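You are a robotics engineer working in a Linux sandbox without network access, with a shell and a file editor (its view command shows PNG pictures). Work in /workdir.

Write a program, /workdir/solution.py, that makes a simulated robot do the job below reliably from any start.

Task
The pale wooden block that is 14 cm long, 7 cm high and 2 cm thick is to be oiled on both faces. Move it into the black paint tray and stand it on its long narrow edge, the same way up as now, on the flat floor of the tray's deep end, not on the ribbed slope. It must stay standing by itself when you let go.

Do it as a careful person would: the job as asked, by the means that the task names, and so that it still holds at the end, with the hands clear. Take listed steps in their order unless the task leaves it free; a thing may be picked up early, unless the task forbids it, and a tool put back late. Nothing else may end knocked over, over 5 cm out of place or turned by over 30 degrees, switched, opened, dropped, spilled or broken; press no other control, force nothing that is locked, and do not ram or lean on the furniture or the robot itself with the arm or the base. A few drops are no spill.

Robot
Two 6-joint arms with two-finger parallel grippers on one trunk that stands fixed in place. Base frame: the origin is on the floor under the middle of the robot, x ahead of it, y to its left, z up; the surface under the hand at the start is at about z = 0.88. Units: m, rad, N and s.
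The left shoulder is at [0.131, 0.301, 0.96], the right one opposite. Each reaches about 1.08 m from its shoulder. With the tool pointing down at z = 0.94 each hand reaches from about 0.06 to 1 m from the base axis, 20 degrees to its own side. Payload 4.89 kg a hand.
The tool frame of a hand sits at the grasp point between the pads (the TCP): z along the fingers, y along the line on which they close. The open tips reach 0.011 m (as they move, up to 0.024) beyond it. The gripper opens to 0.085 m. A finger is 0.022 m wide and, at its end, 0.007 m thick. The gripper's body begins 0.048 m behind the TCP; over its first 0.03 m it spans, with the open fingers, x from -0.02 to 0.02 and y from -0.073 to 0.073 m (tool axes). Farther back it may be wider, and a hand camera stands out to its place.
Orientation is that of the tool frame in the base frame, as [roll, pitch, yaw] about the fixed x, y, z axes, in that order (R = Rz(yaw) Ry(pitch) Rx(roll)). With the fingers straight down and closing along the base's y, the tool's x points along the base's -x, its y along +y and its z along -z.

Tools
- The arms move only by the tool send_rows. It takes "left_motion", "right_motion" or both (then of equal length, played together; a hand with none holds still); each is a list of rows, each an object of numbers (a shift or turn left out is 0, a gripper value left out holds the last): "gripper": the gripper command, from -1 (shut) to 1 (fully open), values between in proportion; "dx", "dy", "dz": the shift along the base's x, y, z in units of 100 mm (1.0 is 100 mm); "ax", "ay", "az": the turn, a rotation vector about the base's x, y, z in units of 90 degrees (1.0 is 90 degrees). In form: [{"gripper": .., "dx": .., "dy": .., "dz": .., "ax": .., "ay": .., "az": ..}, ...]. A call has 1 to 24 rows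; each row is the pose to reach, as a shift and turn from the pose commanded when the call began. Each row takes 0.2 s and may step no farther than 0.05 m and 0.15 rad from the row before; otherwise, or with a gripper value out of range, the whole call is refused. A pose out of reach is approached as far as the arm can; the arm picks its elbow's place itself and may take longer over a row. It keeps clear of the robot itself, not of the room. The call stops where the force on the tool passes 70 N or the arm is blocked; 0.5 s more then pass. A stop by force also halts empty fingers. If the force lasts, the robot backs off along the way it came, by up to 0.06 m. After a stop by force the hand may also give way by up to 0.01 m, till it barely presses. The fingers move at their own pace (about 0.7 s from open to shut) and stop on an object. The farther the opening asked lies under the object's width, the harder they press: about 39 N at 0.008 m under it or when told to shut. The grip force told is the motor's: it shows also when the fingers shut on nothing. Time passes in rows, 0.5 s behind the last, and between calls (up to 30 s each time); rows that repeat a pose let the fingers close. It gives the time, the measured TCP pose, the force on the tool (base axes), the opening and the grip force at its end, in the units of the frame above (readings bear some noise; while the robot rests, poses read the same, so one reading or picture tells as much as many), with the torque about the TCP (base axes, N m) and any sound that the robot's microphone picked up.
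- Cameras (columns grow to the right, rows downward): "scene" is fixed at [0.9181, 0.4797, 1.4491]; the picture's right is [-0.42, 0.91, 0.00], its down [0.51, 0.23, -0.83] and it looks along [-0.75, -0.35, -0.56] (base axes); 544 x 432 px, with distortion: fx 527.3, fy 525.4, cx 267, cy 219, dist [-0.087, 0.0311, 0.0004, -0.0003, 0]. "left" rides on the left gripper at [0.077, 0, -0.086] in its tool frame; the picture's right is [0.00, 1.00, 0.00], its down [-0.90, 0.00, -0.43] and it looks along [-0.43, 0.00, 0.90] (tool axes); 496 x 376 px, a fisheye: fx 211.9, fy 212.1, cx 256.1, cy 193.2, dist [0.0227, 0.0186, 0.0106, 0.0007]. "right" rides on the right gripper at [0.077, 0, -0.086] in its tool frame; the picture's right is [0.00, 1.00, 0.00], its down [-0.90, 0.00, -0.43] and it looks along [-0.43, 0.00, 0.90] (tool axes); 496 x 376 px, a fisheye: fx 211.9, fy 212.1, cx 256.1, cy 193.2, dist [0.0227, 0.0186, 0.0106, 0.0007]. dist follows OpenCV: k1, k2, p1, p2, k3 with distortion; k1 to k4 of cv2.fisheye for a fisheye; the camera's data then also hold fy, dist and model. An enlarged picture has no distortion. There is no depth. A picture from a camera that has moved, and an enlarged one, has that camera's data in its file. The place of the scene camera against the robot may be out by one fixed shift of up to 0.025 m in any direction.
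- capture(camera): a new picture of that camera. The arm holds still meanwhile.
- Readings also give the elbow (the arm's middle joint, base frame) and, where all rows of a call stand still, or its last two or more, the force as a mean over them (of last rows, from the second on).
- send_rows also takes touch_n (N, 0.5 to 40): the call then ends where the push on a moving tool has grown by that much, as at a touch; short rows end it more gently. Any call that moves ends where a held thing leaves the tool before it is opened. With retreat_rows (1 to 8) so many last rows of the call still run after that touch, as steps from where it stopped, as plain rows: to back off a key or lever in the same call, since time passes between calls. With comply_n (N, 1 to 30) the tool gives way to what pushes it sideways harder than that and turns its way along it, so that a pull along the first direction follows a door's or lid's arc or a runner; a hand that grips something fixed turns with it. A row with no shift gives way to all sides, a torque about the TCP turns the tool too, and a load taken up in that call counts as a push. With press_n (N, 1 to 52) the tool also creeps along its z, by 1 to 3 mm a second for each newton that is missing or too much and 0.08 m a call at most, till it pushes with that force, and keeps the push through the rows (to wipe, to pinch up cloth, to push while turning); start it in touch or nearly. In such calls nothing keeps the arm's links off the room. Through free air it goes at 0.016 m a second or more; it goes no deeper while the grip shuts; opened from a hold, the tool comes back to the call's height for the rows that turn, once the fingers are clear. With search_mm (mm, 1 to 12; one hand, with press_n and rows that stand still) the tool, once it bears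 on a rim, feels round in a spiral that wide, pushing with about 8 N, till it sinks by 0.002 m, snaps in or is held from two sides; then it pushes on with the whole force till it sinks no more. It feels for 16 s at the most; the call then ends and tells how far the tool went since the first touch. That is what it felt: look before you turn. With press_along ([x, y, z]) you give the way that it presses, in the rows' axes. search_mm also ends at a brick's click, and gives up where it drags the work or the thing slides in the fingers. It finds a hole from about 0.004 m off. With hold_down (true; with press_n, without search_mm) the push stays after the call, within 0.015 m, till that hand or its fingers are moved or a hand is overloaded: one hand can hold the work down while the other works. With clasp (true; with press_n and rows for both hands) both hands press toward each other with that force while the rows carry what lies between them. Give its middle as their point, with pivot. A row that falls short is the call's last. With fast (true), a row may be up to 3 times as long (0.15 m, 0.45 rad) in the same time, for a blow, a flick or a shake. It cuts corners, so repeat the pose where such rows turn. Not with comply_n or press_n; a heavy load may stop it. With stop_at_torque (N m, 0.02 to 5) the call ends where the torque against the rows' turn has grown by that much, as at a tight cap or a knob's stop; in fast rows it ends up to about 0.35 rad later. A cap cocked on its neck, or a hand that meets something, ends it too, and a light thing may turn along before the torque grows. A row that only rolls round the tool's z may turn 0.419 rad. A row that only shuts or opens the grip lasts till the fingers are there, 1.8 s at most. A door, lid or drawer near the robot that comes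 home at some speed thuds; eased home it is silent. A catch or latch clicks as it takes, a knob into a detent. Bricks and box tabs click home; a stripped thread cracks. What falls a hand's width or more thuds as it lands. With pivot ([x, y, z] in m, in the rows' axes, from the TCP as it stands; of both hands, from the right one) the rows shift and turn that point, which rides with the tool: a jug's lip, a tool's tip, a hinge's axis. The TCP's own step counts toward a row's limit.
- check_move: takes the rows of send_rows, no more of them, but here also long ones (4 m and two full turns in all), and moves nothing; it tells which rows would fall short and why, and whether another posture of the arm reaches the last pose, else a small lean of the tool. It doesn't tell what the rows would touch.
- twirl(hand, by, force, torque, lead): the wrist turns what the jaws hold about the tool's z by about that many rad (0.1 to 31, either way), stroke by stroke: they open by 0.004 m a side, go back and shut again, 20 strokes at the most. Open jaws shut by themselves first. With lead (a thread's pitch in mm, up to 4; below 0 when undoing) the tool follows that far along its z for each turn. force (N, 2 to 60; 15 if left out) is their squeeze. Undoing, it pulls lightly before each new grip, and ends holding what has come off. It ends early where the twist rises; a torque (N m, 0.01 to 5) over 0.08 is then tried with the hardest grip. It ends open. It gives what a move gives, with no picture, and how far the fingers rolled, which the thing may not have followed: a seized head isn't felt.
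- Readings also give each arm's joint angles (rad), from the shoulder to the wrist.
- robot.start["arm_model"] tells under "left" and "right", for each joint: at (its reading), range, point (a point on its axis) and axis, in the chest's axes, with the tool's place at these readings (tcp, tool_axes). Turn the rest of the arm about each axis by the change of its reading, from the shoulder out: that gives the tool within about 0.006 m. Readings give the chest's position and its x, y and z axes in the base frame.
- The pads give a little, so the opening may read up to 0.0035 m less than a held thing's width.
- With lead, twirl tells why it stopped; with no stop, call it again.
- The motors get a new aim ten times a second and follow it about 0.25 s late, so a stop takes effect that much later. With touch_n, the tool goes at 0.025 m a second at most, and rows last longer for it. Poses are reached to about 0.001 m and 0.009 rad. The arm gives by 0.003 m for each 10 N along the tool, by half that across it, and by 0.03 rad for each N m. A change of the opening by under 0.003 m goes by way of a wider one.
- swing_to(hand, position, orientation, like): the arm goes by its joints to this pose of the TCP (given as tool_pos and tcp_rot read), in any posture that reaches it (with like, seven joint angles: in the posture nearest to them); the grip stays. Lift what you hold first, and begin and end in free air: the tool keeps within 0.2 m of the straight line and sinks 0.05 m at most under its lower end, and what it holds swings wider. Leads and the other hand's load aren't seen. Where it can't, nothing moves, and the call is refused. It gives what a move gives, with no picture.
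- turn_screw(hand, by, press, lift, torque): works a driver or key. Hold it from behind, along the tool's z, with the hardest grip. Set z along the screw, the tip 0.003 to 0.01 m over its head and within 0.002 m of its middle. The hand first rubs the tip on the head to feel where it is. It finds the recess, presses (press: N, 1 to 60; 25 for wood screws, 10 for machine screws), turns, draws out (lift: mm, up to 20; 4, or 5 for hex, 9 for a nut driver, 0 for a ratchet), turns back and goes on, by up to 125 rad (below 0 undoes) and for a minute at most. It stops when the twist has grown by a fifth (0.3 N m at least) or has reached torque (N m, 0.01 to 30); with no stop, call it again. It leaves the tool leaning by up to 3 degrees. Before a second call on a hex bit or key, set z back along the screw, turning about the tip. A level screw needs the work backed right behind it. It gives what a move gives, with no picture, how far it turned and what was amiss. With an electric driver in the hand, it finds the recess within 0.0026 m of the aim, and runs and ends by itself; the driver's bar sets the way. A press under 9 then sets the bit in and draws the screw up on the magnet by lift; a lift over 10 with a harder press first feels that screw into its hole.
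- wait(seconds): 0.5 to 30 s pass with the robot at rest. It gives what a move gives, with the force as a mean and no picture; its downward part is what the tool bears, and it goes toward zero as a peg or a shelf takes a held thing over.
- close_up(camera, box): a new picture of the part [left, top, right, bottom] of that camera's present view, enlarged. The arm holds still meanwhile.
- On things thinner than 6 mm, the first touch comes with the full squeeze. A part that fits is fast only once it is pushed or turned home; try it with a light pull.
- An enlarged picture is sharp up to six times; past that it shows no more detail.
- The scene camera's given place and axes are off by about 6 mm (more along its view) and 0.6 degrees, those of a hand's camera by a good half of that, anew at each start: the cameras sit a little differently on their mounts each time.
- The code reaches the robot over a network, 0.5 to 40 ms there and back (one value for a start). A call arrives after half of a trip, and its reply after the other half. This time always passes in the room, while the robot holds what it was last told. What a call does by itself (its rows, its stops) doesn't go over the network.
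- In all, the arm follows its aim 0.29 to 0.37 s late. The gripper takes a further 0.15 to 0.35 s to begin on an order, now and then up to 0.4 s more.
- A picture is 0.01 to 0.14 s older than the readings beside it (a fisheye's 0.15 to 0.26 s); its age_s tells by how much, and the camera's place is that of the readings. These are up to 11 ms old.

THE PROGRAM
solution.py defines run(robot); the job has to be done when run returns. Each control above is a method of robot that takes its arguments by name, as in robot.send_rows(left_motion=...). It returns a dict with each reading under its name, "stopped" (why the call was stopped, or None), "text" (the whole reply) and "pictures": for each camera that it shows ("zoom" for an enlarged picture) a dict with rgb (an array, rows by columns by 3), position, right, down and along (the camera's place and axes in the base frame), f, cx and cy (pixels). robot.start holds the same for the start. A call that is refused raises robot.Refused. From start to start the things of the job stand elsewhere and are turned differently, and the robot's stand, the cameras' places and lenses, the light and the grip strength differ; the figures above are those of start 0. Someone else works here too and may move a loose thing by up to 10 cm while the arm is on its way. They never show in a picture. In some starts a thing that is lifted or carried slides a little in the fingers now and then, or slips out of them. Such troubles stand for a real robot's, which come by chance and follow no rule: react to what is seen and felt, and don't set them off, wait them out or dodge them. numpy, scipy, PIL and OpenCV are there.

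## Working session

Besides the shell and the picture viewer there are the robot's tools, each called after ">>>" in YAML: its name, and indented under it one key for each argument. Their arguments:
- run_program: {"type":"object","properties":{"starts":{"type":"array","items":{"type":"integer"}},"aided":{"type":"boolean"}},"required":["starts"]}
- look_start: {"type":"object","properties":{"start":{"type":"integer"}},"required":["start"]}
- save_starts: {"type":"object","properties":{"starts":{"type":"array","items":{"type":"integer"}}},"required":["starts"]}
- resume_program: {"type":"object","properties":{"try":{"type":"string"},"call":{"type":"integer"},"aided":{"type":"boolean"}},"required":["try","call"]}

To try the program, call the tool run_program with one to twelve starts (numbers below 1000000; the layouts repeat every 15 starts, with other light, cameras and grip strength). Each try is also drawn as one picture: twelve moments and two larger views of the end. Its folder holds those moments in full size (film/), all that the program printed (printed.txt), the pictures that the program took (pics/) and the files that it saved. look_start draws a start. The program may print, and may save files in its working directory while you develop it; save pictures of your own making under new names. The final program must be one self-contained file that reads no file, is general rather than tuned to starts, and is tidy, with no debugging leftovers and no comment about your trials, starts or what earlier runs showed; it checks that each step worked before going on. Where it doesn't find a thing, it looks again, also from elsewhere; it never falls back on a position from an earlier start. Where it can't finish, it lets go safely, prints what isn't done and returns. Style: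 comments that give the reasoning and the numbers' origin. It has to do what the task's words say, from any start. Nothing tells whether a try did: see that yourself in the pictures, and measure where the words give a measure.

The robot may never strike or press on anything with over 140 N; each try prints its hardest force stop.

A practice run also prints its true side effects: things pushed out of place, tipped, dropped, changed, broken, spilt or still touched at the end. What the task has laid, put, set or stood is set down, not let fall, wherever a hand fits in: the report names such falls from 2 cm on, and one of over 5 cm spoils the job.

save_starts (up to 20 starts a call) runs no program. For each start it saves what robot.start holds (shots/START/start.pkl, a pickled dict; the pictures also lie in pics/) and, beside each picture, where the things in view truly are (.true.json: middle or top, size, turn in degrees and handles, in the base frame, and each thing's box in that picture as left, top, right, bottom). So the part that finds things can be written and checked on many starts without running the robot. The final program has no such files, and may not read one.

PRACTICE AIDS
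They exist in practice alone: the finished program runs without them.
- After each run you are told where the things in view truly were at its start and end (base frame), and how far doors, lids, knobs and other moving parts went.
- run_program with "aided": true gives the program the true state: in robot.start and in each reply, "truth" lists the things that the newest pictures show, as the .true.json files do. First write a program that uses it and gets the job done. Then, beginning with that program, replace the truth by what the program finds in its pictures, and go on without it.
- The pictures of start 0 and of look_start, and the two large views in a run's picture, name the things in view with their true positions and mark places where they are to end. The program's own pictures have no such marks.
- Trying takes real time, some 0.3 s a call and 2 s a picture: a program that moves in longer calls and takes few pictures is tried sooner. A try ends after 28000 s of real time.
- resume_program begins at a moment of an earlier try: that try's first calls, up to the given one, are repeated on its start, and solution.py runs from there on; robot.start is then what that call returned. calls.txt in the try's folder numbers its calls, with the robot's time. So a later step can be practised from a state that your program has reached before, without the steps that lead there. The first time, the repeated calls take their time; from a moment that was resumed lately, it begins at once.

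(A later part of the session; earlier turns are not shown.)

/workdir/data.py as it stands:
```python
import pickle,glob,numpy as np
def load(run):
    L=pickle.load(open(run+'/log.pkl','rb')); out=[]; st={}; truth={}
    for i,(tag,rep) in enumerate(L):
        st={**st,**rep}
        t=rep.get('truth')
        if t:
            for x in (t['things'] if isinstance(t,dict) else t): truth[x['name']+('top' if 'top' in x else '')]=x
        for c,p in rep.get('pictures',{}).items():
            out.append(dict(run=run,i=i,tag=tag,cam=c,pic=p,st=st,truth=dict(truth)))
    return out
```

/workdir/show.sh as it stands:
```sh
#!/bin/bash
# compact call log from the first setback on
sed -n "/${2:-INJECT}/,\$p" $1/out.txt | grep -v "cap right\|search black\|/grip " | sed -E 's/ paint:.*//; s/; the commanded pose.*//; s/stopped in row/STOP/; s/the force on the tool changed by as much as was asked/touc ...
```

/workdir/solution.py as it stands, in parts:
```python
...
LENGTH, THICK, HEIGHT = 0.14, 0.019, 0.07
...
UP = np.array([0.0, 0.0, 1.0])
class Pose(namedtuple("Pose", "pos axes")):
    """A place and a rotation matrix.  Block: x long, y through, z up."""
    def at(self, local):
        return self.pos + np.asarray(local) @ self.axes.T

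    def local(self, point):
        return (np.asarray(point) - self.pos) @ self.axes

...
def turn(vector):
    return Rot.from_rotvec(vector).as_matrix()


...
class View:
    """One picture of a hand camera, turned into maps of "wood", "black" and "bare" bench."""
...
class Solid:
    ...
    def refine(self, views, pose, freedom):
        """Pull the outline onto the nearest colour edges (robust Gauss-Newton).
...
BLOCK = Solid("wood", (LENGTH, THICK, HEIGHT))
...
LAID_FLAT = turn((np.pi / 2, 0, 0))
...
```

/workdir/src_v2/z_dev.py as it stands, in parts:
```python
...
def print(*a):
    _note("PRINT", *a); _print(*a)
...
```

>>> run_program:
  starts: [173,174,175,176,177,178]
  aided: true

```text
start 173: the program ran to its end; ended at 312 s after 147 calls; force stops 0; side effects: none; picture: runs/015_start173/film.png
truly, at the start (base frame, m): maple offcut middle [0.41, 0.41, 0.915], turned -82.0 degrees; paint tray top [0.49, -0.012, 0.884], turned -111.0 degrees; ear defenders middle [0.42, 0.65, 0.921], turned 90.0 degrees; paint tray middle [0.453, -0.111, 0.912], turned -111.0 degrees; maple end panel middle [0.72, 0.32, 0.889], turned 88.0 degrees; panel with scribe moulding middle [0.72, 0.62, 0.893], turned -179.0 degrees
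truly, at the end (base frame, m): maple offcut middle [0.481, -0.013, 0.919], turned -21.0 degrees; paint tray middle [0.453, -0.111, 0.912], turned -111.0 degrees; ear defenders middle [0.42, 0.65, 0.921], turned 90.0 degrees; corner glue block middle [0.9, -0.083, 0.895], turned 95.0 degrees; maple end panel middle [0.72, 0.32, 0.889], turned 88.0 degrees
truly, parts that move: drawer bottom screw 4 slides from -1 (shut) to 19 (open) mm: 0 at the start, 0 to 0 on the way, 0 at the end
Setback: laid over on purpose.
Setback: the block slipped out of the fingers.
Setback: the hands met as the block was handed over.
Setback: the block slipped out of the fingers.
Done: the block stands on the floor of the tray's deep end.
TRUTH maple:[0.481, -0.013, 0.919],-21.0,t0 paint:[0.453, -0.111, 0.912],-111.0,t0

start 174: the program ran to its end; ended at 184 s after 90 calls; force stops 0; side effects: none; picture: runs/015_start174/film.png
truly, at the start (base frame, m): maple offcut middle [0.379, 0.221, 0.915], turned 43.0 degrees; paint tray top [0.394, -0.158, 0.884], turned 3.0 degrees; paint tray middle [0.499, -0.153, 0.913], turned 3.0 degrees; maple end panel middle [0.72, 0.32, 0.889], turned 88.0 degrees; dowel 3 middle [0.827, -0.4, 0.93], slid to 0.0 (shut -0.001, open 0.015); corner glue block middle [0.9, -0.051, 0.895], turned 95.0 degrees; cedar shim middle [0.9, 0.2, 0.884], turned 94.0 degrees; brad nailer safety tip middle [0.968, 0.102, 1.084], slid to -0.0 (shut 0.0, open 0.006); hanging cleat middle [0.66, -0.5, 0.889], turned 87.0 degrees; panel with scribe moulding middle [0.72, 0.62, 0.893], turned -179.0 degrees; dowel 2 middle [0.83, -0.48, 0.93], slid to 0.0 (shut -0.001, open 0.015); ear defenders middle [0.42, 0.65, 0.921], turned 90.0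 degrees
truly, at the end (base frame, m): maple offcut middle [0.398, -0.156, 0.919], turned 93.0 degrees; paint tray top [0.394, -0.158, 0.884], turned 3.0 degrees; paint tray middle [0.499, -0.153, 0.912], turned 3.0 degrees; maple end panel middle [0.72, 0.32, 0.889], turned 88.0 degrees
truly, parts that move: dowel 3 slides from -1 (shut) to 15 (open) mm: 0 at the start, 0 to 0 on the way, 0 at the end; brad nailer safety tip slides from 0 (shut) to 6 (open) mm: -0 at the start, -0 to -0 on the way, -0 at the end; dowel 2 slides from -1 (shut) to 15 (open) mm: 0 at the start, 0 to 0 on the way, 0 at the end; drawer bottom screw 4 slides from -1 (shut) to 19 (open) mm: 0 at the start, 0 to 0 on the way, 0 at the end; dowel 1 slides from -1 (shut) to 15 (open) mm: 0 at the start, 0 to 0 on the way, 0 at the end
Setback: laid over on purpose.
Setback: the left hand fell short of its goal.
Setback: the left hand fell short of its goal.
Setback: the fingers met something on the way down.
Done: the block stands on the floor of the tray's deep end.
TRUTH maple:[0.398, -0.156, 0.919],93.0,t0 paint:[0.499, -0.153, 0.912],3.0,t0

start 175: the program ran to its end; ended at 83 s after 59 calls; force stops 0; side effects: none; picture: runs/015_start175/film.png
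truly, at the start (base frame, m): maple offcut middle [0.547, 0.128, 0.915], turned 137.0 degrees; paint tray top [0.457, -0.253, 0.884], turned 90.0 degrees; hanging cleat middle [0.71, -0.55, 0.889], turned 87.0 degrees; dowel 3 middle [0.877, -0.45, 0.93], slid to 0.0 (shut -0.001, open 0.015); dowel 2 middle [0.88, -0.53, 0.93], slid to 0.0 (shut -0.001, open 0.015); dowelled rail middle [0.88, -0.53, 0.899], turned 92.0 degrees; dowel 1 middle [0.883, -0.61, 0.93], slid to 0.0 (shut -0.001, open 0.015); maple end panel middle [0.77, 0.27, 0.889], turned 88.0 degrees; paint tray middle [0.457, -0.148, 0.913], turned 90.0 degrees; corner glue block middle [0.835, -0.17, 0.895], turned 95.0 degrees; drawer bottom screw 4 middle [0.66, -0.847, 0.975], slid to 0.0 (shut -0.001, open 0.019); drawer bottom screw 3 middle [0.865, -0.833, 0.975], slid to 0.0 (shut -0.001, open 0.019)
truly, at the end (base frame, m): maple offcut middle [0.451, -0.251, 0.919], turned 178.0 degrees; paint tray middle [0.457, -0.148, 0.912], turned 90.0 degrees; spring clamp middle [0.481, -0.87, 0.892], turned 160.0 degrees; hanging cleat middle [0.71, -0.55, 0.889], turned 87.0 degrees; corner glue block middle [0.835, -0.17, 0.895], turned 95.0 degrees
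truly, parts that move: dowel 3 slides from -1 (shut) to 15 (open) mm: 0 at the start, 0 to 0 on the way, 0 at the end; dowel 2 slides from -1 (shut) to 15 (open) mm: 0 at the start, 0 to 0 on the way, 0 at the end; dowel 1 slides from -1 (shut) to 15 (open) mm: 0 at the start, 0 to 0 on the way, 0 at the end; drawer bottom screw 4 slides from -1 (shut) to 19 (open) mm: 0 at the start, 0 to 0 on the way, 0 at the end; drawer bottom screw 3 slides from -1 (shut) to 19 (open) mm: 0 at the start, 0 to 0 on the way, 0 at the end
Setback: laid over on purpose.
Done: the block stands on the floor of the tray's deep end.
TRUTH maple:[0.451, -0.251, 0.919],178.0,t0 paint:[0.457, -0.148, 0.912],90.0,t0

start 176: the program ran to its end; ended at 154 s after 75 calls; force stops 0; side effects: none; picture: runs/015_start176/film.png
truly, at the start (base frame, m): maple offcut middle [0.51, 0.221, 0.915], turned 148.0 degrees; paint tray top [0.53, 0.055, 0.884], turned -93.0 degrees; paint tray middle [0.525, -0.05, 0.912], turned -93.0 degrees; ear defenders middle [0.42, 0.65, 0.921], turned 90.0 degrees; panel with scribe moulding middle [0.72, 0.62, 0.893], turned -179.0 degrees; maple end panel middle [0.72, 0.32, 0.889], turned 88.0 degrees; corner glue block middle [0.843, -0.12, 0.895], turned 95.0 degrees; bench vise jaw middle [0.72, 0.907, 0.963], slid to 0.0 (shut 0.0, open 0.032)
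truly, at the end (base frame, m): maple offcut middle [0.528, 0.055, 0.919], turned -3.0 degrees; paint tray top [0.53, 0.055, 0.884], turned -93.0 degrees; paint tray middle [0.525, -0.05, 0.912], turned -93.0 degrees; ear defenders middle [0.42, 0.65, 0.921], turned 90.0 degrees; maple end panel middle [0.72, 0.32, 0.889], turned 88.0 degrees; panel with scribe moulding middle [0.72, 0.62, 0.893], turned -179.0 degrees; corner glue block middle [0.843, -0.12, 0.895], turned 95.0 degrees; cedar shim middle [0.9, 0.2, 0.884], turned 94.0 degrees
truly, parts that move: bench vise jaw slides from 0 (shut) to 32 (open) mm: 0 at the start, 0 to 0 on the way, 0 at the end; brad nailer safety tip slides from 0 (shut) to 6 (open) mm: -0 at the start, -0 to -0 on the way, -0 at the end; drawer bottom screw 4 slides from -1 (shut) to 19 (open) mm: 0 at the start, 0 to 0 on the way, 0 at the end; dowel 2 slides from -1 (shut) to 15 (open) mm: 0 at the start, 0 to 0 on the way, 0 at the end; dowel 3 slides from -1 (shut) to 15 (open) mm: 0 at the start, 0 to 0 on the way, 0 at the end; dowel 1 slides from -1 (shut) to 15 (open) mm: 0 at the start, 0 to 0 on the way, 0 at the end
Setback: laid over on purpose.
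Done: the block stands on the floor of the tray's deep end.
TRUTH maple:[0.528, 0.055, 0.919],-3.0,t0 paint:[0.525, -0.05, 0.912],-93.0,t0

start 177: the program ran to its end; ended at 250 s after 131 calls; force stops 0; side effects: vise block tipped; picture: runs/015_start177/film.png
truly, at the start (base frame, m): maple offcut middle [0.516, 0.419, 0.915], turned 46.0 degrees; paint tray top [0.604, -0.104, 0.884], turned -7.0 degrees; paint tray middle [0.709, -0.117, 0.912], turned -7.0 degrees; maple end panel middle [0.77, 0.37, 0.889], turned 88.0 degrees; ear defenders middle [0.47, 0.7, 0.921], turned 90.0 degrees; panel with scribe moulding middle [0.77, 0.67, 0.893], turned -179.0 degrees; corner glue block middle [0.95, -0.103, 0.895], turned 95.0 degrees
truly, at the end (base frame, m): maple offcut middle [0.606, -0.106, 0.919], turned 83.0 degrees; paint tray top [0.604, -0.104, 0.884], turned -7.0 degrees; paint tray middle [0.709, -0.117, 0.912], turned -7.0 degrees; hanging cleat middle [0.71, -0.45, 0.889], turned 87.0 degrees; dowel 3 middle [0.877, -0.35, 0.93], slid to 0.0 (shut -0.001, open 0.015); maple end panel middle [0.77, 0.37, 0.889], turned 88.0 degrees; corner glue block middle [0.95, -0.103, 0.895], turned 95.0 degrees; dowelled rail middle [0.88, -0.43, 0.899], turned 92.0 degrees
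truly, parts that move: dowel 3 slides from -1 (shut) to 15 (open) mm: 0 at the start, 0 to 0 on the way, 0 at the end; dowel 2 slides from -1 (shut) to 15 (open) mm: 0 at the start, 0 to 0 on the way, 0 at the end; drawer bottom screw 4 slides from -1 (shut) to 19 (open) mm: 0 at the start, 0 to 0 on the way, 0 at the end; dowel 1 slides from -1 (shut) to 15 (open) mm: 0 at the start, 0 to 0 on the way, 0 at the end; brad nailer safety tip slides from 0 (shut) to 6 (open) mm: -0 at the start, -0 to -0 on the way, -0 at the end; drawer bottom screw 3 slides from -1 (shut) to 19 (open) mm: 0 at the start, 0 to 0 on the way, 0 at the end; brad nailer trigger slides from 0 (shut) to 8 (open) mm: -0 at the start, -0 to -0 on the way, -0 at the end
Setback: laid over on purpose.
Setback: the block slipped out of the fingers.
Setback: the block slipped out of the fingers.
Done: the block stands on the floor of the tray's deep end.
TRUTH maple:[0.606, -0.106, 0.919],83.0,t180 paint:[0.709, -0.117, 0.912],-7.0,t0

start 178: the program ran to its end; ended at 138 s after 72 calls; force stops 0; side effects: none; picture: runs/015_start178/film.png
truly, at the start (base frame, m): maple offcut middle [0.476, 0.364, 0.915], turned -108.0 degrees; paint tray top [0.466, -0.162, 0.884], turned 21.0 degrees; paint tray middle [0.565, -0.125, 0.912], turned 21.0 degrees; ear defenders middle [0.47, 0.65, 0.921], turned 90.0 degrees; maple end panel middle [0.77, 0.32, 0.889], turned 88.0 degrees; panel with scribe moulding middle [0.77, 0.62, 0.893], turned -179.0 degrees
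truly, at the end (base frame, m): maple offcut middle [0.471, -0.162, 0.919], turned 111.0 degrees; paint tray top [0.466, -0.162, 0.884], turned 21.0 degrees; paint tray middle [0.565, -0.125, 0.912], turned 21.0 degrees; maple end panel middle [0.77, 0.32, 0.889], turned 88.0 degrees; corner glue block middle [0.865, -0.12, 0.895], turned 95.0 degrees; hanging cleat middle [0.71, -0.5, 0.889], turned 87.0 degrees
truly, parts that move: drawer bottom screw 4 slides from -1 (shut) to 19 (open) mm: 0 at the start, 0 to 0 on the way, 0 at the end; dowel 1 slides from -1 (shut) to 15 (open) mm: 0 at the start, 0 to 0 on the way, 0 at the end; dowel 2 slides from -1 (shut) to 15 (open) mm: 0 at the start, 0 to 0 on the way, 0 at the end; dowel 3 slides from -1 (shut) to 15 (open) mm: 0 at the start, 0 to 0 on the way, 0 at the end
Setback: laid over on purpose.
Done: the block stands on the floor of the tray's deep end.
TRUTH maple:[0.471, -0.162, 0.919],111.0,t0 paint:[0.565, -0.125, 0.912],21.0,t0
```

```bash
cd /workdir && ./show.sh runs/015_start177 | grep -v "inspect/travel\|close_in/travel" | cut -c1-170 | head -120
```

```text
INJECT topple -1
26 32.9 grip l[0.513, 0.425, 0.950] F[0.3, -0.8, -0.9] g0.059
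27 34.9 move l[0.463, 0.471, 1.049] F[0.4, 0.4, 0.0] g0.059
PRINT Setback: laid over on purpose.
29 38.8 clear_hands/withdraw l[0.414, 0.518, 1.148] F[-0.4, -0.7, -0.4] g0.079
32   cap left maple:[0.516, 0.421, 0.889],49.0,t90
34   cap left maple:[0.516, 0.421, 0.889],49.0,t90
      search wood [0.500, 0.434, 0.869] yaw 48.4 up [0.0, 0.0, 1.0] q 0.57 0.3s
36   cap left maple:[0.516, 0.421, 0.889],49.0,t90
      search wood [0.518, 0.418, 0.886] yaw 48.7 up [0.75, -0.66, -0.09] q 1.0 27.7s
      grasp left [-0.04, -0.01, 0.0] gap 0.085 w 0.07 room 0.009 block [0.518, 0.418, 0.889] yaw 48.7 up [-0.75, 0.66, -0.0] local [-0.255, 0.509, -0.023]
38   cap left maple:[0.516, 0.421, 0.889],49.0,t90
      search wood [0.514, 0.420, 0.887] yaw 48.7 up [-0.75, 0.66, 0.0] q 1.0 0.1s
40   cap left maple:[0.516, 0.421, 0.889],49.0,t90
      search wood [0.514, 0.419, 0.888] yaw 48.5 up [-0.75, 0.66, -0.0] q 1.0 0.1s
42 84.9 pick l[0.487, 0.388, 0.984] F[-0.3, -0.1, 0.1] g0.085
43 90.1 pick l[0.487, 0.389, 0.891] F[-0.4, -0.8, 0.9] g0.085 STOP 23 (left hand): touch
44 91.5 pick l[0.488, 0.389, 0.896] F[0.3, -0.6, 0.9] g0.085
46   cap left maple:[0.516, 0.421, 0.89],49.0,t90
      search wood [0.514, 0.419, 0.888] yaw 48.7 up [-0.75, 0.66, 0.0] q 1.0 0.0s
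47 96.4 hand_over/lift l[0.487, 0.389, 1.027] F[0.7, -0.2, -2.6] g0.07
48   cap left maple:[0.516, 0.421, 1.016],49.0,t90
        tq 1.0
      held [0.040, -0.0, 0.010] up [0.0, -1.0, 0.0] block [0.514, 0.42, 1.015] yaw 48.7 up [-0.75, 0.66, 0.0]
49 97.9 hand_over/lift l[0.487, 0.389, 1.036] F[0.5, -0.9, -1.1] g0.07
50   cap left maple:[0.516, 0.421, 1.025],49.0,t90
        tq 1.0
      held [0.040, -0.0, 0.010] up [-0.0, -1.0, 0.0] block [0.514, 0.420, 1.025] yaw 48.7 up [-0.75, 0.66, 0.0]
51 100.4 hand_over/travel l[0.506, 0.294, 1.050] F[0.5, 0.2, 0.2] g0.0 heard: thud STOP 10 (left hand): the held thing left the tool
PRINT Setback: the block slipped out of the fingers.
53 104.2 clear_hands/withdraw l[0.506, 0.317, 1.168] F[1.2, 0.3, 1.0] g0.020
56   cap left maple:[0.524, 0.387, 0.889],58.0,t90
58   cap left maple:[0.524, 0.387, 0.889],58.0,t90
      search wood [0.548, 0.372, 0.863] yaw 58.4 up [0.0, 0.0, 1.0] q 0.58 0.2s
60   cap left maple:[0.524, 0.387, 0.889],58.0,t90
      search wood [0.526, 0.385, 0.887] yaw 58.2 up [0.85, -0.53, -0.04] q 1.0 13.8s
      grasp left [-0.04, -0.01, 0.0] gap 0.085 w 0.07 room 0.009 block [0.526, 0.385, 0.889] yaw 58.2 up [-0.85, 0.53, 0.0] local [-0.242, 0.478, -0.023]
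62   cap left maple:[0.524, 0.387, 0.889],58.0,t90
      search wood [0.522, 0.386, 0.888] yaw 58.2 up [-0.85, 0.53, -0.0] q 1.0 0.1s
64   cap left maple:[0.524, 0.387, 0.889],58.0,t90
      search wood [0.522, 0.386, 0.889] yaw 58.3 up [-0.85, 0.53, -0.0] q 1.0 0.1s
66 137.6 pick l[0.501, 0.352, 0.985] F[-1.1, -1.0, 0.4] g0.084
67 142.7 pick l[0.501, 0.352, 0.891] F[0.2, -0.8, 2.1] g0.085 STOP 23 (left hand): touch
68 144.1 pick l[0.501, 0.352, 0.897] F[0.1, 0.4, 0.3] g0.085
70   cap left maple:[0.524, 0.388, 0.889],58.0,t90
      search wood [0.522, 0.386, 0.889] yaw 57.9 up [-0.85, 0.53, -0.01] q 1.0 0.0s
71 149.1 hand_over/lift l[0.501, 0.352, 1.026] F[-0.5, 0.7, -1.1] g0.070
72   cap left maple:[0.524, 0.388, 1.019],58.0,t90
        tq 1.0
      held [0.040, 0.0, 0.008] up [0.0, -1.0, 0.0] block [0.523, 0.386, 1.018] yaw 57.9 up [-0.85, 0.53, -0.01]
73 153.1 hand_over/travel l[0.534, 0.157, 1.060] F[0.3, 0.3, 0.0] g0.000 heard: thud STOP 18 (left hand): the held thing left the tool
PRINT Setback: the block slipped out of the fingers.
75 156.9 clear_hands/withdraw l[0.535, 0.208, 1.168] F[-0.4, 0.2, -0.2] g0.019
78   cap left maple:[0.45, 0.057, 0.889],97.0,t90
80   cap left maple:[0.45, 0.057, 0.889],97.0,t90
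      search wood [0.674, 0.294, 0.903] yaw 88.5 up [0.0, 0.0, 1.0] q 0.51 0.1s
82   cap left maple:[0.45, 0.057, 0.889],97.0,t90
      search wood [0.450, 0.055, 0.887] yaw 96.7 up [0.99, 0.12, -0.0] q 0.95 5.3s
      grasp left [0.04, -0.011, 0.0] gap 0.085 w 0.07 room 0.009 block [0.450, 0.055, 0.889] yaw 96.7 up [-0.99, -0.12, 0.0] local [-0.277, 0.14, -0.023]
84   cap left maple:[0.45, 0.057, 0.889],97.0,t90
      search wood [0.449, 0.055, 0.888] yaw 97.0 up [-0.99, -0.12, -0.0] q 0.97 0.1s
86   cap left maple:[0.45, 0.057, 0.889],97.0,t90
      search wood [0.450, 0.055, 0.888] yaw 97.0 up [-0.99, -0.12, -0.0] q 0.86 0.1s
88 180.2 pick l[0.444, 0.094, 0.985] F[-0.4, 0.5, -0.5] g0.085
89 185.2 pick l[0.445, 0.095, 0.890] F[-0.1, 0.0, 1.4] g0.085 STOP 23 (left hand): touch
90 186.6 pick l[0.445, 0.095, 0.895] F[0.1, -0.4, 0.4] g0.085
92   cap left maple:[0.45, 0.057, 0.89],97.0,t90
      search wood None q 0.0 0.0s
93 191.7 hand_over/lift l[0.445, 0.095, 1.026] F[0.4, -0.2, -0.8] g0.069
94   cap left maple:[0.45, 0.058, 1.019],97.0,t90
        tq 0.91
      held [-0.041, 0.0, 0.006] up [-0.0, -1.0, 0.0] block [0.450, 0.055, 1.019] yaw 97.0 up [-0.99, -0.12, 0.0]
95 196.8 hand_over/travel l[0.478, 0.004, 1.085] F[-0.5, 0.1, -1.1] g0.069 
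97 202.0 hand_over/come_near r[0.543, -0.059, 1.142] F[-0.1, 1.4, -0.6] g0.045
        tq 0.64
        tq 0.64
        tq 0.64
        tq 0.64
        tq 0.64
        tq 0.64
        tq 0.64
        tq 0.64
        tq 0.64
        tq 0.64
        tq 0.59
        tq 0.64
        tq 0.64
        tq 0.57
        tq 0.64
        tq 0.64
        tq 0.64
        tq 0.65
        tq 0.65
        tq 0.1
        tq 0.02
        tq 0.64
        tq 0.54
        tq 0.64
        tq 0.06
        tq 0.05
        tq 0.05
      held [-0.041, 0.0, 0.006] up [-0.0, -1.0, 0.0] block [0.519, 0.000, 1.080] yaw -179.1 up [0.0, -0.71, 0.71]
99 203.9 hand_over/come_near r[0.544, -0.060, 1.143] F[-0.4, -0.9, -0.6] g0.045
100 208.6 hand_over r[0.544, -0.004, 1.085] F[-0.5, 0.0, 0.5] g0.045
103 214.2 hand_over/withdraw l[0.478, 0.089, 1.169] F[-0.3, 0.0, 0.5] g0.085
      search wood [0.515, 0.006, 1.076] yaw -179.4 up [0.0, -0.71, 0.7] q 1.0 0.0s
106 220.5 place/travel l[0.600, 0.301, 1.200] F[0.4, -0.4, 0.2] g0.085 r[0.603, -0.134, 1.011] F[-1.0, -0.6, 0.2] g0.018
108   cap left maple:[0.606, -0.108, 1.005],83.0,t180
        tq 1.0
      held [0.029, 0.0, 0.005] up [-0.032, 0.0, -1.0] block [0.606, -0.105, 1.006] yaw 83.2 up [-0.0, -0.03, 1.0]
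109 224.8 place r[0.603, -0.134, 0.943] F[0.6, -0.4, -0.1] g0.018
111   cap left maple:[0.606, -0.108, 0.936],84.0,t179
        tq 1.0
      held [0.029, -0.0, 0.006] up [-0.051, 0.0, -0.999] block [0.606, -0.105, 0.936] yaw 83.7 up [-0.0, -0.02, 1.0]
112 227.4 place/lift r[0.602, -0.134, 1.012] F[0.3, 1.0, 0.2] g0.018
        tq 1.0
      held [0.029, 0.0, 0.005] up [-0.035, 0.0, -0.999] block [0.605, -0.105, 1.005] yaw 83.7 up [-0.0, -0.01, 1.0]
114 231.4 place/travel l[0.6, 0.399, 1.200] F[1.2, 0.5, 0.1] g0.085 r[0.717, -0.020, 1.011] F[-0.6, 0.0, -0.7] g0.018
116   cap left maple:[0.689, -0.018, 0.999],174.0,t170
        tq 1.0
```

View /workdir/runs/015_start177/film.png

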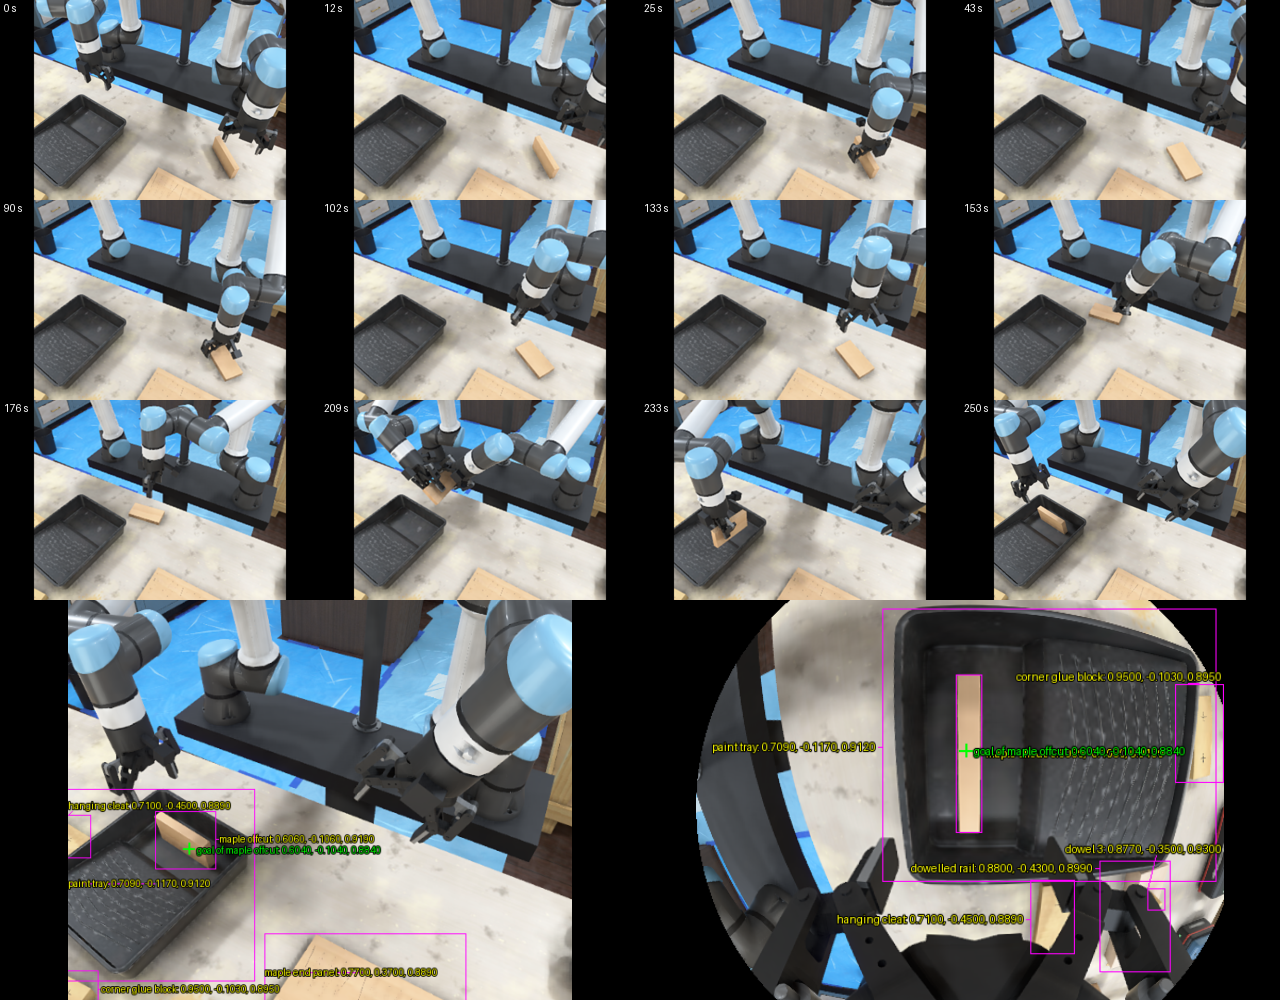

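```bash
cd /workdir && sed -n '/^106 /,$p' runs/015_start177/out.txt | grep "search black\|^1[0-9][0-9] [0-9]" | cut -c1-170; cat dev_grain.py; ls runs/010_start106/pics runs/011_start120/pics | grep zoom
```

```text
106 220.5 place/travel/move l[0.6003, 0.3015, 1.2007] F[0.4, -0.4, 0.2] g0.0855 r[0.6031, -0.1341, 1.0118] F[-1.0, -0.6, 0.2] g0.0186
      search black [0.7079, -0.117, 0.9125] yaw 173.7 up [0.0, 0.0, 1.0] q 0.77 0.2s
109 224.8 place/move r[0.603, -0.1345, 0.9435] F[0.6, -0.4, -0.1] g0.0186
      search black [0.6776, -0.1196, 0.9125] yaw 83.8 up [0.0, 0.0, 1.0] q 0.67 0.2s
112 227.4 place/lift/move r[0.6026, -0.1341, 1.0124] F[0.3, 1.0, 0.2] g0.0186
114 231.4 place/travel/move l[0.6, 0.3994, 1.2007] F[1.2, 0.5, 0.1] g0.0855 r[0.7173, -0.0206, 1.0117] F[-0.6, 0.0, -0.7] g0.0186
      search black [0.7075, -0.1162, 0.9125] yaw 173.1 up [0.0, 0.0, 1.0] q 0.79 0.3s
117 233.2 place/lift/move r[0.7191, -0.0212, 1.0274] F[0.1, 0.0, -0.4] g0.0186
119 237.5 place/travel/move l[0.5997, 0.3043, 1.1996] F[0.4, -0.1, -0.4] g0.0855 r[0.6006, -0.134, 1.012] F[-0.2, -0.4, -0.2] g0.0186
      search black [0.7084, -0.1154, 0.9125] yaw 173.6 up [0.0, 0.0, 1.0] q 0.73 0.3s
122 241.9 place/move r[0.6034, -0.1343, 0.9449] F[0.2, -0.2, 0.0] g0.0186
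      search black [0.7093, -0.1055, 0.9125] yaw 173.5 up [0.0, 0.0, 1.0] q 0.68 0.3s
125 244.8 place/set_down/move r[0.603, -0.1355, 0.9274] F[-0.8, -0.7, 1.1] g0.0186 stopped in row 10 (right hand): the force on the tool changed by as much as was asked; 
127 246.2 place/set_down/withdraw/grip r[0.603, -0.1356, 0.9274] F[0.5, 0.4, 0.6] g0.0384
128 248.8 place/set_down/withdraw/move r[0.6017, -0.1517, 1.0458] F[-0.8, 1.2, -0.1] g0.0384
129 250.5 place/set_down/withdraw/grip r[0.6017, -0.1517, 1.0457] F[-0.1, 0.1, 0.2] g0.0852
      search black [0.7075, -0.1155, 0.9125] yaw 173.6 up [0.0, 0.0, 1.0] q 0.82 0.2s

def _run(robot):
    job = Job(robot); job.find_things(); hands = job.hands; b = job.block
    for side in (1, -1):
        for lean in (0.0, 0.5):
            # tool x (camera side) points along side * block y, so that the camera looks back at that face
            n = side * b.axes[:, 1]
            heading = np.arctan2(-n[1], -n[0])
            if abs(hands.twist("left", pointing(b.pos, heading))) > 2.8: continue
            pose = pointing(b.pos + n * (0.06 + 0.05 * lean) + (0.1 - 0.03 * lean) * UP, heading, np.cross(UP, n) * lean)
            job.travel("left", shifted(pose, 0.05 * UP)); hands.move({"left": pose})
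            v = hands.look("left")
            px = v.project(b.at(BLOCK.corners))
            lo, hi = px.min(0) - 8, px.max(0) + 8
            robot.close_up(camera="left", box=[int(lo[0]), int(lo[1]), int(hi[0]), int(hi[1])])
            hands.move({"left": shifted(pose, 0.06 * UP)})
012_zoom.json
012_zoom.png
018_zoom.json
018_zoom.png
025_zoom.json
025_zoom.png
031_zoom.json
031_zoom.png
033_zoom.json
033_zoom.png
037_zoom.json
037_zoom.png
```

```bash
cd /workdir && ./show.sh runs/015_start174 | grep -v "inspect/travel" | cut -c1-180 | head -64
```

```text
INJECT topple -1
26 37.0 grip l[0.381, 0.224, 0.950] F[0.9, -0.4, -0.5] g0.059
27 39.0 move l[0.336, 0.272, 1.050] F[0.4, -0.2, -0.1] g0.059
PRINT Setback: laid over on purpose.
29 42.2 clear_hands/withdraw l[0.304, 0.307, 1.120] F[0.6, 0.0, -0.3] g0.079
PRINT Setback: the left hand fell short of its goal.
31 44.4 clear_hands/withdraw l[0.303, 0.307, 1.120] F[0.5, -0.8, -0.4] g0.085
PRINT Setback: the left hand fell short of its goal.
33   cap left maple:[0.381, 0.218, 0.889],43.0,t90
35   cap left maple:[0.381, 0.218, 0.889],43.0,t90
      search wood [0.368, 0.232, 0.871] yaw 42.1 up [0.0, 0.0, 1.0] q 0.58 0.2s
37   cap left maple:[0.381, 0.218, 0.889],43.0,t90
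      search wood [0.383, 0.216, 0.885] yaw 42.5 up [0.68, -0.74, 0.05] q 1.0 17.6s
      grasp left [-0.04, -0.01, 0.0] gap 0.085 w 0.07 room 0.009 block [0.383, 0.216, 0.889] yaw 42.5 up [-0.68, 0.74, -0.0] local [-0.096, 0.374, -0.023]
38 76.0 pick/close_in/travel l[0.355, 0.189, 1.055] F[-0.1, 0.0, -0.7] g0.085 
39   cap left maple:[0.381, 0.218, 0.889],43.0,t90
      search wood [0.380, 0.217, 0.888] yaw 42.5 up [-0.67, 0.74, 0.0] q 1.0 0.1s
40 77.8 pick/close_in/travel l[0.350, 0.191, 0.983] F[-0.5, 0.0, -0.4] g0.085 
41   cap left maple:[0.381, 0.218, 0.889],43.0,t90
      search wood [0.380, 0.217, 0.887] yaw 42.5 up [-0.68, 0.74, 0.0] q 1.0 0.1s
43 80.3 pick l[0.350, 0.189, 0.986] F[-0.6, 0.4, -0.6] g0.085
44 84.8 pick l[0.350, 0.19, 0.909] F[-0.9, -0.2, 1.9] g0.085 STOP 20 (left hand): touch
PRINT Setback: the fingers met something on the way down.
46 88.2 clear_hands/withdraw l[0.350, 0.189, 1.029] F[-0.7, 0.3, 0.7] g0.085
49   cap left maple:[0.435, 0.168, 0.889],43.0,t90
51   cap left maple:[0.435, 0.168, 0.889],43.0,t90
      search wood [0.455, 0.146, 0.860] yaw 42.8 up [0.0, 0.0, 1.0] q 0.58 0.2s
53   cap left maple:[0.435, 0.168, 0.889],43.0,t90
      search wood [0.438, 0.166, 0.886] yaw 42.9 up [0.68, -0.73, 0.01] q 1.0 18.6s
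      grasp left [-0.04, -0.01, 0.0] gap 0.085 w 0.07 room 0.009 block [0.438, 0.166, 0.889] yaw 42.9 up [-0.68, 0.73, -0.0] local [-0.043, 0.321, -0.023]
54 123.2 pick/close_in/travel l[0.408, 0.139, 1.054] F[0.3, 1.1, -0.2] g0.085 
55   cap left maple:[0.435, 0.168, 0.889],43.0,t90
      search wood [0.434, 0.167, 0.888] yaw 42.6 up [-0.68, 0.74, 0.0] q 1.0 0.1s
56 125.0 pick/close_in/travel l[0.405, 0.140, 0.984] F[-0.1, -0.4, 0.8] g0.085 
57   cap left maple:[0.435, 0.168, 0.889],43.0,t90
      search wood [0.434, 0.167, 0.888] yaw 42.6 up [-0.68, 0.74, -0.0] q 1.0 0.1s
59 127.5 pick l[0.405, 0.140, 0.985] F[0.4, 1.0, -1.5] g0.085
60 132.6 pick l[0.405, 0.139, 0.890] F[0.1, 0.3, 0.9] g0.085 STOP 23 (left hand): touch
61 134.1 pick l[0.405, 0.139, 0.896] F[-0.1, 0.1, 0.6] g0.085
63   cap left maple:[0.436, 0.168, 0.889],43.0,t90
      search wood [0.434, 0.166, 0.888] yaw 42.8 up [-0.68, 0.73, 0.0] q 1.0 0.0s
64 139.2 hand_over/lift l[0.405, 0.140, 1.026] F[-0.4, 0.4, -1.1] g0.069
65   cap left maple:[0.436, 0.169, 1.02],43.0,t90
        tq 1.0
      held [0.039, 0.0, 0.007] up [-0.0, -1.0, 0.0] block [0.434, 0.167, 1.019] yaw 42.8 up [-0.68, 0.73, 0.0]
66 144.8 hand_over/travel l[0.534, 0.026, 1.075] F[0.9, 0.2, -1.9] g0.069 
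67 146.6 hand_over/travel l[0.559, 0.005, 1.084] F[-0.5, -0.2, -1.6] g0.069 
69 152.0 hand_over/come_near r[0.494, -0.060, 1.141] F[-0.4, 0.1, -0.4] g0.045
        tq 0.74
        tq 0.74
        tq 0.74
        tq 0.76
        tq 0.36
        tq 0.75
        tq 0.31
        tq 0.31
        tq 0.76
        tq 0.74
        tq 0.74
        tq 0.74
        tq 0.75
        tq 0.1
        tq 0.74
        tq 0.74
```

```bash
cd /workdir && for s in 173 175 176 178; do echo == $s; awk '/hand_over\/come_near/{f=1} /take_hold/{f=0} f' runs/015_start$s/out.txt | awk '/tq/{printf "%s ", $2; next} /cap |held|touch|changed|PRINT/{print ""; print substr($0,1,170)}' | head -24; done
```

```text
== 173

72   cap right maple:[0.516, -0.006, 1.074],-1.0,t45 paint:[0.453, -0.111, 0.912],-111.0,t0
0.78 0.78 0.78 0.78 0.62 0.78 0.78 0.78 0.78 0.78 0.62 0.78 0.78 0.62 0.78 0.78 0.78 0.78 0.11 0.11 0.12 0.8 0.24 0.62 0.78 0.78 0.61 
      held [-0.011, -0.0, 0.0032] up [-0.0, -1.0, -0.0] block [0.5202, 0.0002, 1.0803] yaw -176.9 up [0.01, -0.71, 0.71]

74 133.1 hand_over/move r[0.5744, -0.0356, 1.1204] F[0.0, -1.3, -0.3] g0.045 stopped in row 11 (right hand): the force on the tool changed by as much as was asked; the co

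PRINT Setback: the hands met as the block was handed over.

80 151.9 park/move l[0.5005, 0.1797, 0.9011] F[-0.2, -0.8, 0.3] g0.0698 stopped in row 17 (left hand): the force on the tool changed by as much as was asked; the commande

85   cap left maple:[0.507, 0.18, 0.889],0.0,t90 paint:[0.453, -0.111, 0.912],-111.0,t0

87   cap left maple:[0.507, 0.18, 0.889],0.0,t90 paint:[0.453, -0.111, 0.912],-111.0,t0

89   cap left maple:[0.507, 0.18, 0.889],0.0,t90 paint:[0.453, -0.111, 0.912],-111.0,t0

91   cap left maple:[0.507, 0.18, 0.889],0.0,t90 paint:[0.453, -0.111, 0.912],-111.0,t0

93   cap left maple:[0.507, 0.18, 0.889],0.0,t90 paint:[0.453, -0.111, 0.912],-111.0,t0

96 205.8 pick/move l[0.4719, 0.1799, 0.8908] F[0.1, 0.3, -0.1] g0.0852 stopped in row 23 (left hand): the force on the tool changed by as much as was asked; the commanded

127   cap right maple:[0.517, 0.0, 1.08],-2.0,t45 paint:[0.453, -0.111, 0.912],-111.0,t0
== 175
== 176

54   cap right maple:[0.522, 0.0, 1.08],0.0,t45 paint:[0.525, -0.05, 0.912],-93.0,t0
0.78 0.78 0.78 0.78 0.78 0.78 0.27 0.28 0.22 0.78 0.78 0.78 0.78 0.76 0.78 0.78 0.78 0.78 0.78 0.09 0.78 0.1 0.1 0.1 0.78 0.78 0.78 
      held [0.039, 0.0, 0.0068] up [-0.0, -1.0, -0.0] block [0.5204, 0.0004, 1.0799] yaw -0.2 up [0.0, -0.7, 0.71]
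== 178

52   cap right maple:[0.519, 0.0, 1.081],180.0,t45 paint:[0.565, -0.125, 0.912],21.0,t0
0.75 0.75 0.75 0.74 0.75 0.74 0.75 0.75 0.75 0.74 0.75 0.75 0.74 0.75 0.74 0.75 0.74 0.74 0.03 0.7 0.74 0.74 0.75 0.74 0.03 0.03 0.03 
      held [-0.0399, -0.0, 0.0081] up [0.0, -1.0, -0.0] block [0.5196, -0.0002, 1.0806] yaw 0.5 up [0.01, -0.71, 0.71]
```

```bash
cd /workdir && python -c "
from PIL import Image
import glob
fs=sorted(glob.glob('runs/010_start10*/pics/*zoom.png'))
print(fs)
ims=[Image.open(f) for f in fs[:6]]
print([i.size for i in ims])
W=520;sheet=Image.new('RGB',(W*3,800))
for k,i in enumerate(ims):
    i=i.copy(); i.thumbnail((W,400)); sheet.paste(i,((k%3)*W,(k//3)*400))
sheet.save('/tmp/v.png')"; cat runs/010_start106/pics/012_zoom.json
```

```text
['runs/010_start106/pics/012_zoom.png', 'runs/010_start106/pics/018_zoom.png', 'runs/010_start106/pics/025_zoom.png', 'runs/010_start106/pics/031_zoom.png', 'runs/010_start109/pics/012_zoom.png', 'runs/010_start109/pics/018_zoom.png', 'runs/010_start109/pics/025_zoom.png', 'runs/010_start109/pics/031_zoom.png']
[(496, 496), (496, 496), (496, 496), (496, 496), (496, 496), (496, 496)]
{"position": [0.415, 0.1512, 1.1013], "right": [-0.7251, 0.6887, 0.001], "down": [0.6215, 0.6536, 0.4318], "along": [0.2968, 0.3136, -0.902], "f": 594.8, "cx": 248.2, "cy": 122.4, "age_s": 0.196}
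```

View /tmp/v.png

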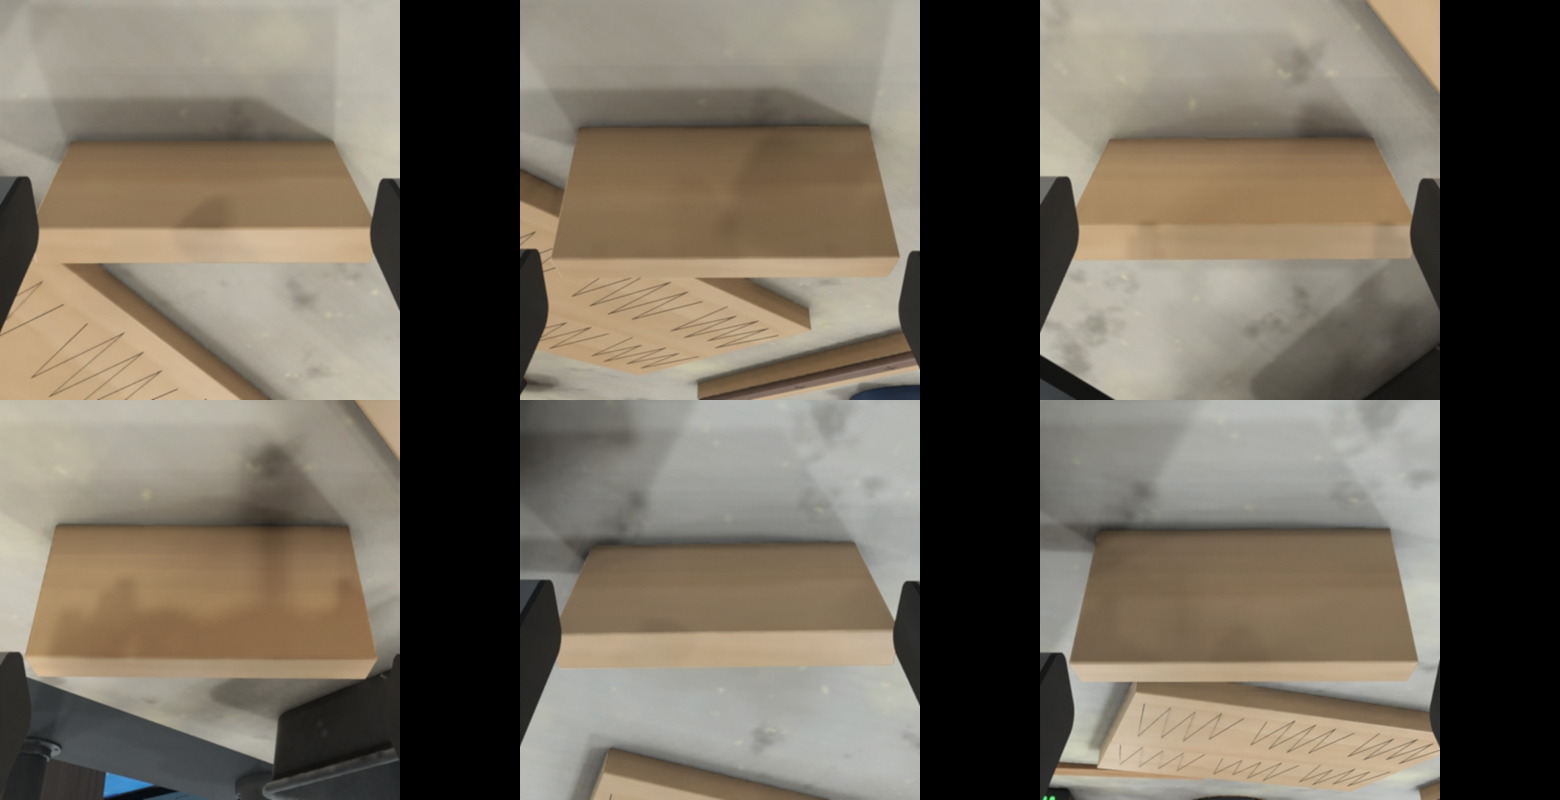

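```bash
cd /workdir && cat > t14.py <<'E'
import sys,time,pickle,glob,numpy as np
from data import load
from PIL import Image
exec(open('solution.py').read().split('# ---- development wrapper')[0])
def pin(p,pts):
    v=(pts-np.array(p['position']))@np.array([p[k] for k in ('right','down','along')]).T
    return p['cx']+p['f']*v[...,0]/v[...,2], p['cy']+p['f']*v[...,1]/v[...,2]
tiles=[]
for run in ('runs/010_start106','runs/010_start109'):
    D=load(run)
    for k,d in enumerate(D):
        if d['cam']!='zoom': continue
        e=D[k-1]; st=e['st']; h='left'
        v=View(e['pic'],Pose(np.array(st[h+'_tool_pos']),Rot.from_euler('xyz',st[h+'_tcp_rot']).as_matrix()),st[h+'_finger_gap'])
        B=d['truth']['maple offcut']; b=Pose(np.array(B['centre']),turn(np.radians(B['yaw'])*UP))
        b=BLOCK.refine([v],b,(0.01,0.01,0.01,0.01,0.01,0.03))
        side=np.sign(b.local(v.pos)[1])
        zz,xx=np.meshgrid(np.linspace(0.035,-0.035,141),np.linspace(-0.07,0.07,281),indexing='ij')
        pts=b.at(np.stack([xx,0*xx+side*THICK/2,zz],-1))
        x,y=pin(d['pic'],pts)
        g=np.log(d['pic']['rgb'].astype(float).mean(2))
        r=map_coordinates(g,[y,x],order=1)
        hp=cv2.GaussianBlur(r,(0,0),sigmaX=3,sigmaY=0.6)-cv2.GaussianBlur(r,(0,0),sigmaX=3,sigmaY=4)
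        tiles.append(np.pad(np.clip(128+hp*6000,0,255),4))
        print(run,side,hp[15:-15,15:-15].std().round(4))
Image.fromarray(np.vstack([np.hstack(tiles[:4]),np.hstack(tiles[4:])]).astype(np.uint8)).resize((1560,400)).save('/tmp/v.png')
E
python t14.py
```

```text
runs/010_start106 1.0 0.0041
runs/010_start106 1.0 0.005
runs/010_start106 -1.0 0.0048
runs/010_start106 -1.0 0.0055
runs/010_start109 1.0 0.0056
runs/010_start109 1.0 0.0051
runs/010_start109 -1.0 0.0041
runs/010_start109 -1.0 0.0042
```

View /tmp/v.png

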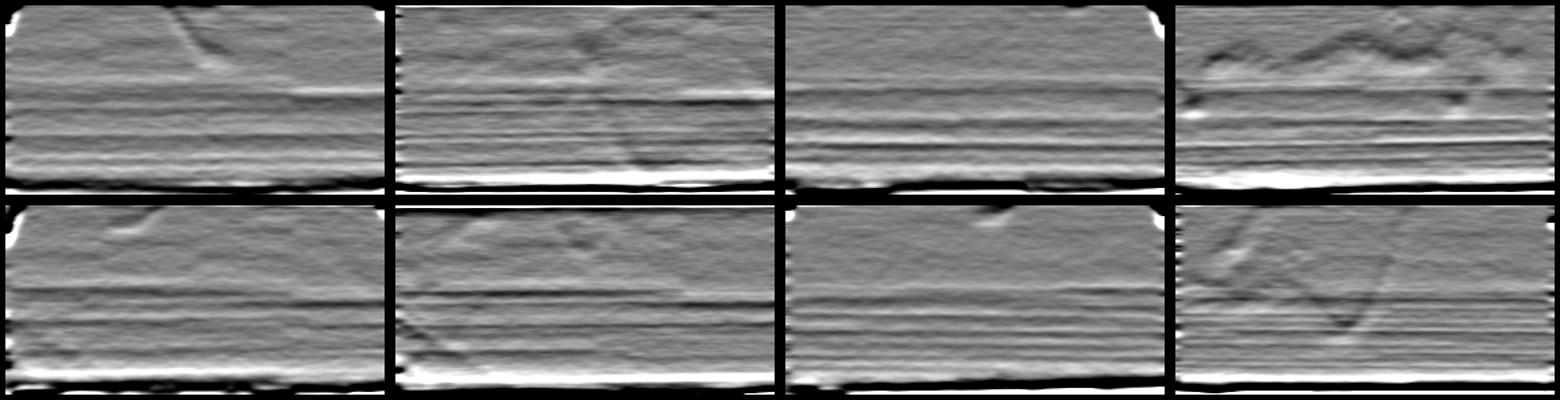

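```bash
cd /workdir && cat > t15.py <<'E'
import sys,time,pickle,glob,numpy as np
from data import load
from PIL import Image
exec(open('solution.py').read().split('# ---- development wrapper')[0])
def pin(p,pts):
    v=(pts-np.array(p['position']))@np.array([p[k] for k in ('right','down','along')]).T
    return p['cx']+p['f']*v[...,0]/v[...,2], p['cy']+p['f']*v[...,1]/v[...,2]
tiles=[]
for run in sorted(glob.glob('runs/011_*')):
    D=load(run)
    for k,d in enumerate(D):
        if d['cam']!='zoom': continue
        e=D[k-2]; st=e['st']; h='left'
        B=d['truth']['maple offcut']
        if abs(B['tilt']-90)>5: continue
        v=View(e['pic'],Pose(np.array(st[h+'_tool_pos']),Rot.from_euler('xyz',st[h+'_tcp_rot']).as_matrix()),st[h+'_finger_gap'])
        b=Pose(np.array(B['centre']),turn(np.radians(B['yaw'])*UP)@LAID_FLAT)
        b=BLOCK.refine([v],b,(0.01,0.01,0.01,0.01,0.03,0.01))
        side=np.sign(b.local(v.pos)[1])
        zz,xx=np.meshgrid(np.linspace(0.035,-0.035,141),np.linspace(-0.07,0.07,281),indexing='ij')
        pts=b.at(np.stack([xx,0*xx+side*THICK/2,zz],-1))
        x,y=pin(d['pic'],pts)
        g=np.log(d['pic']['rgb'].astype(float).mean(2))
        r=map_coordinates(g,[y,x],order=1)
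        hp=cv2.GaussianBlur(r,(0,0),sigmaX=3,sigmaY=0.6)-cv2.GaussianBlur(r,(0,0),sigmaX=3,sigmaY=4)
        tiles.append(np.pad(np.clip(128+hp*6000,0,255),4))
        print(run,side,B['tilt'],B['yaw'],hp[15:-15,15:-15].std().round(4), list(B.keys()) if len(tiles)==1 else '')
while len(tiles)%4: tiles.append(tiles[0]*0)
Image.fromarray(np.vstack([np.hstack(tiles[i:i+4]) for i in range(0,len(tiles),4)]).astype(np.uint8)).resize((1560,50*len(tiles))).save('/tmp/v.png')
E
python t15.py
```

```text
runs/011_start120 1.0 90 177.0 0.0041 ['name', 'centre', 'size', 'yaw', 'tilt', 'foot_top_z']
runs/011_start120 1.0 90 177.0 0.0028 
runs/011_start126 1.0 90 -157.0 0.0089 
runs/011_start126 1.0 90 -157.0 0.0095 
runs/011_start127 1.0 86 -125.0 0.0016 
runs/011_start127 1.0 86 -125.0 0.0016 
runs/011_start131 1.0 90 169.0 0.0032 
runs/011_start131 1.0 90 169.0 0.0023 /workdir/t15.py:23: RuntimeWarning: divide by zero encountered in log
  g=np.log(d['pic']['rgb'].astype(float).mean(2))
```

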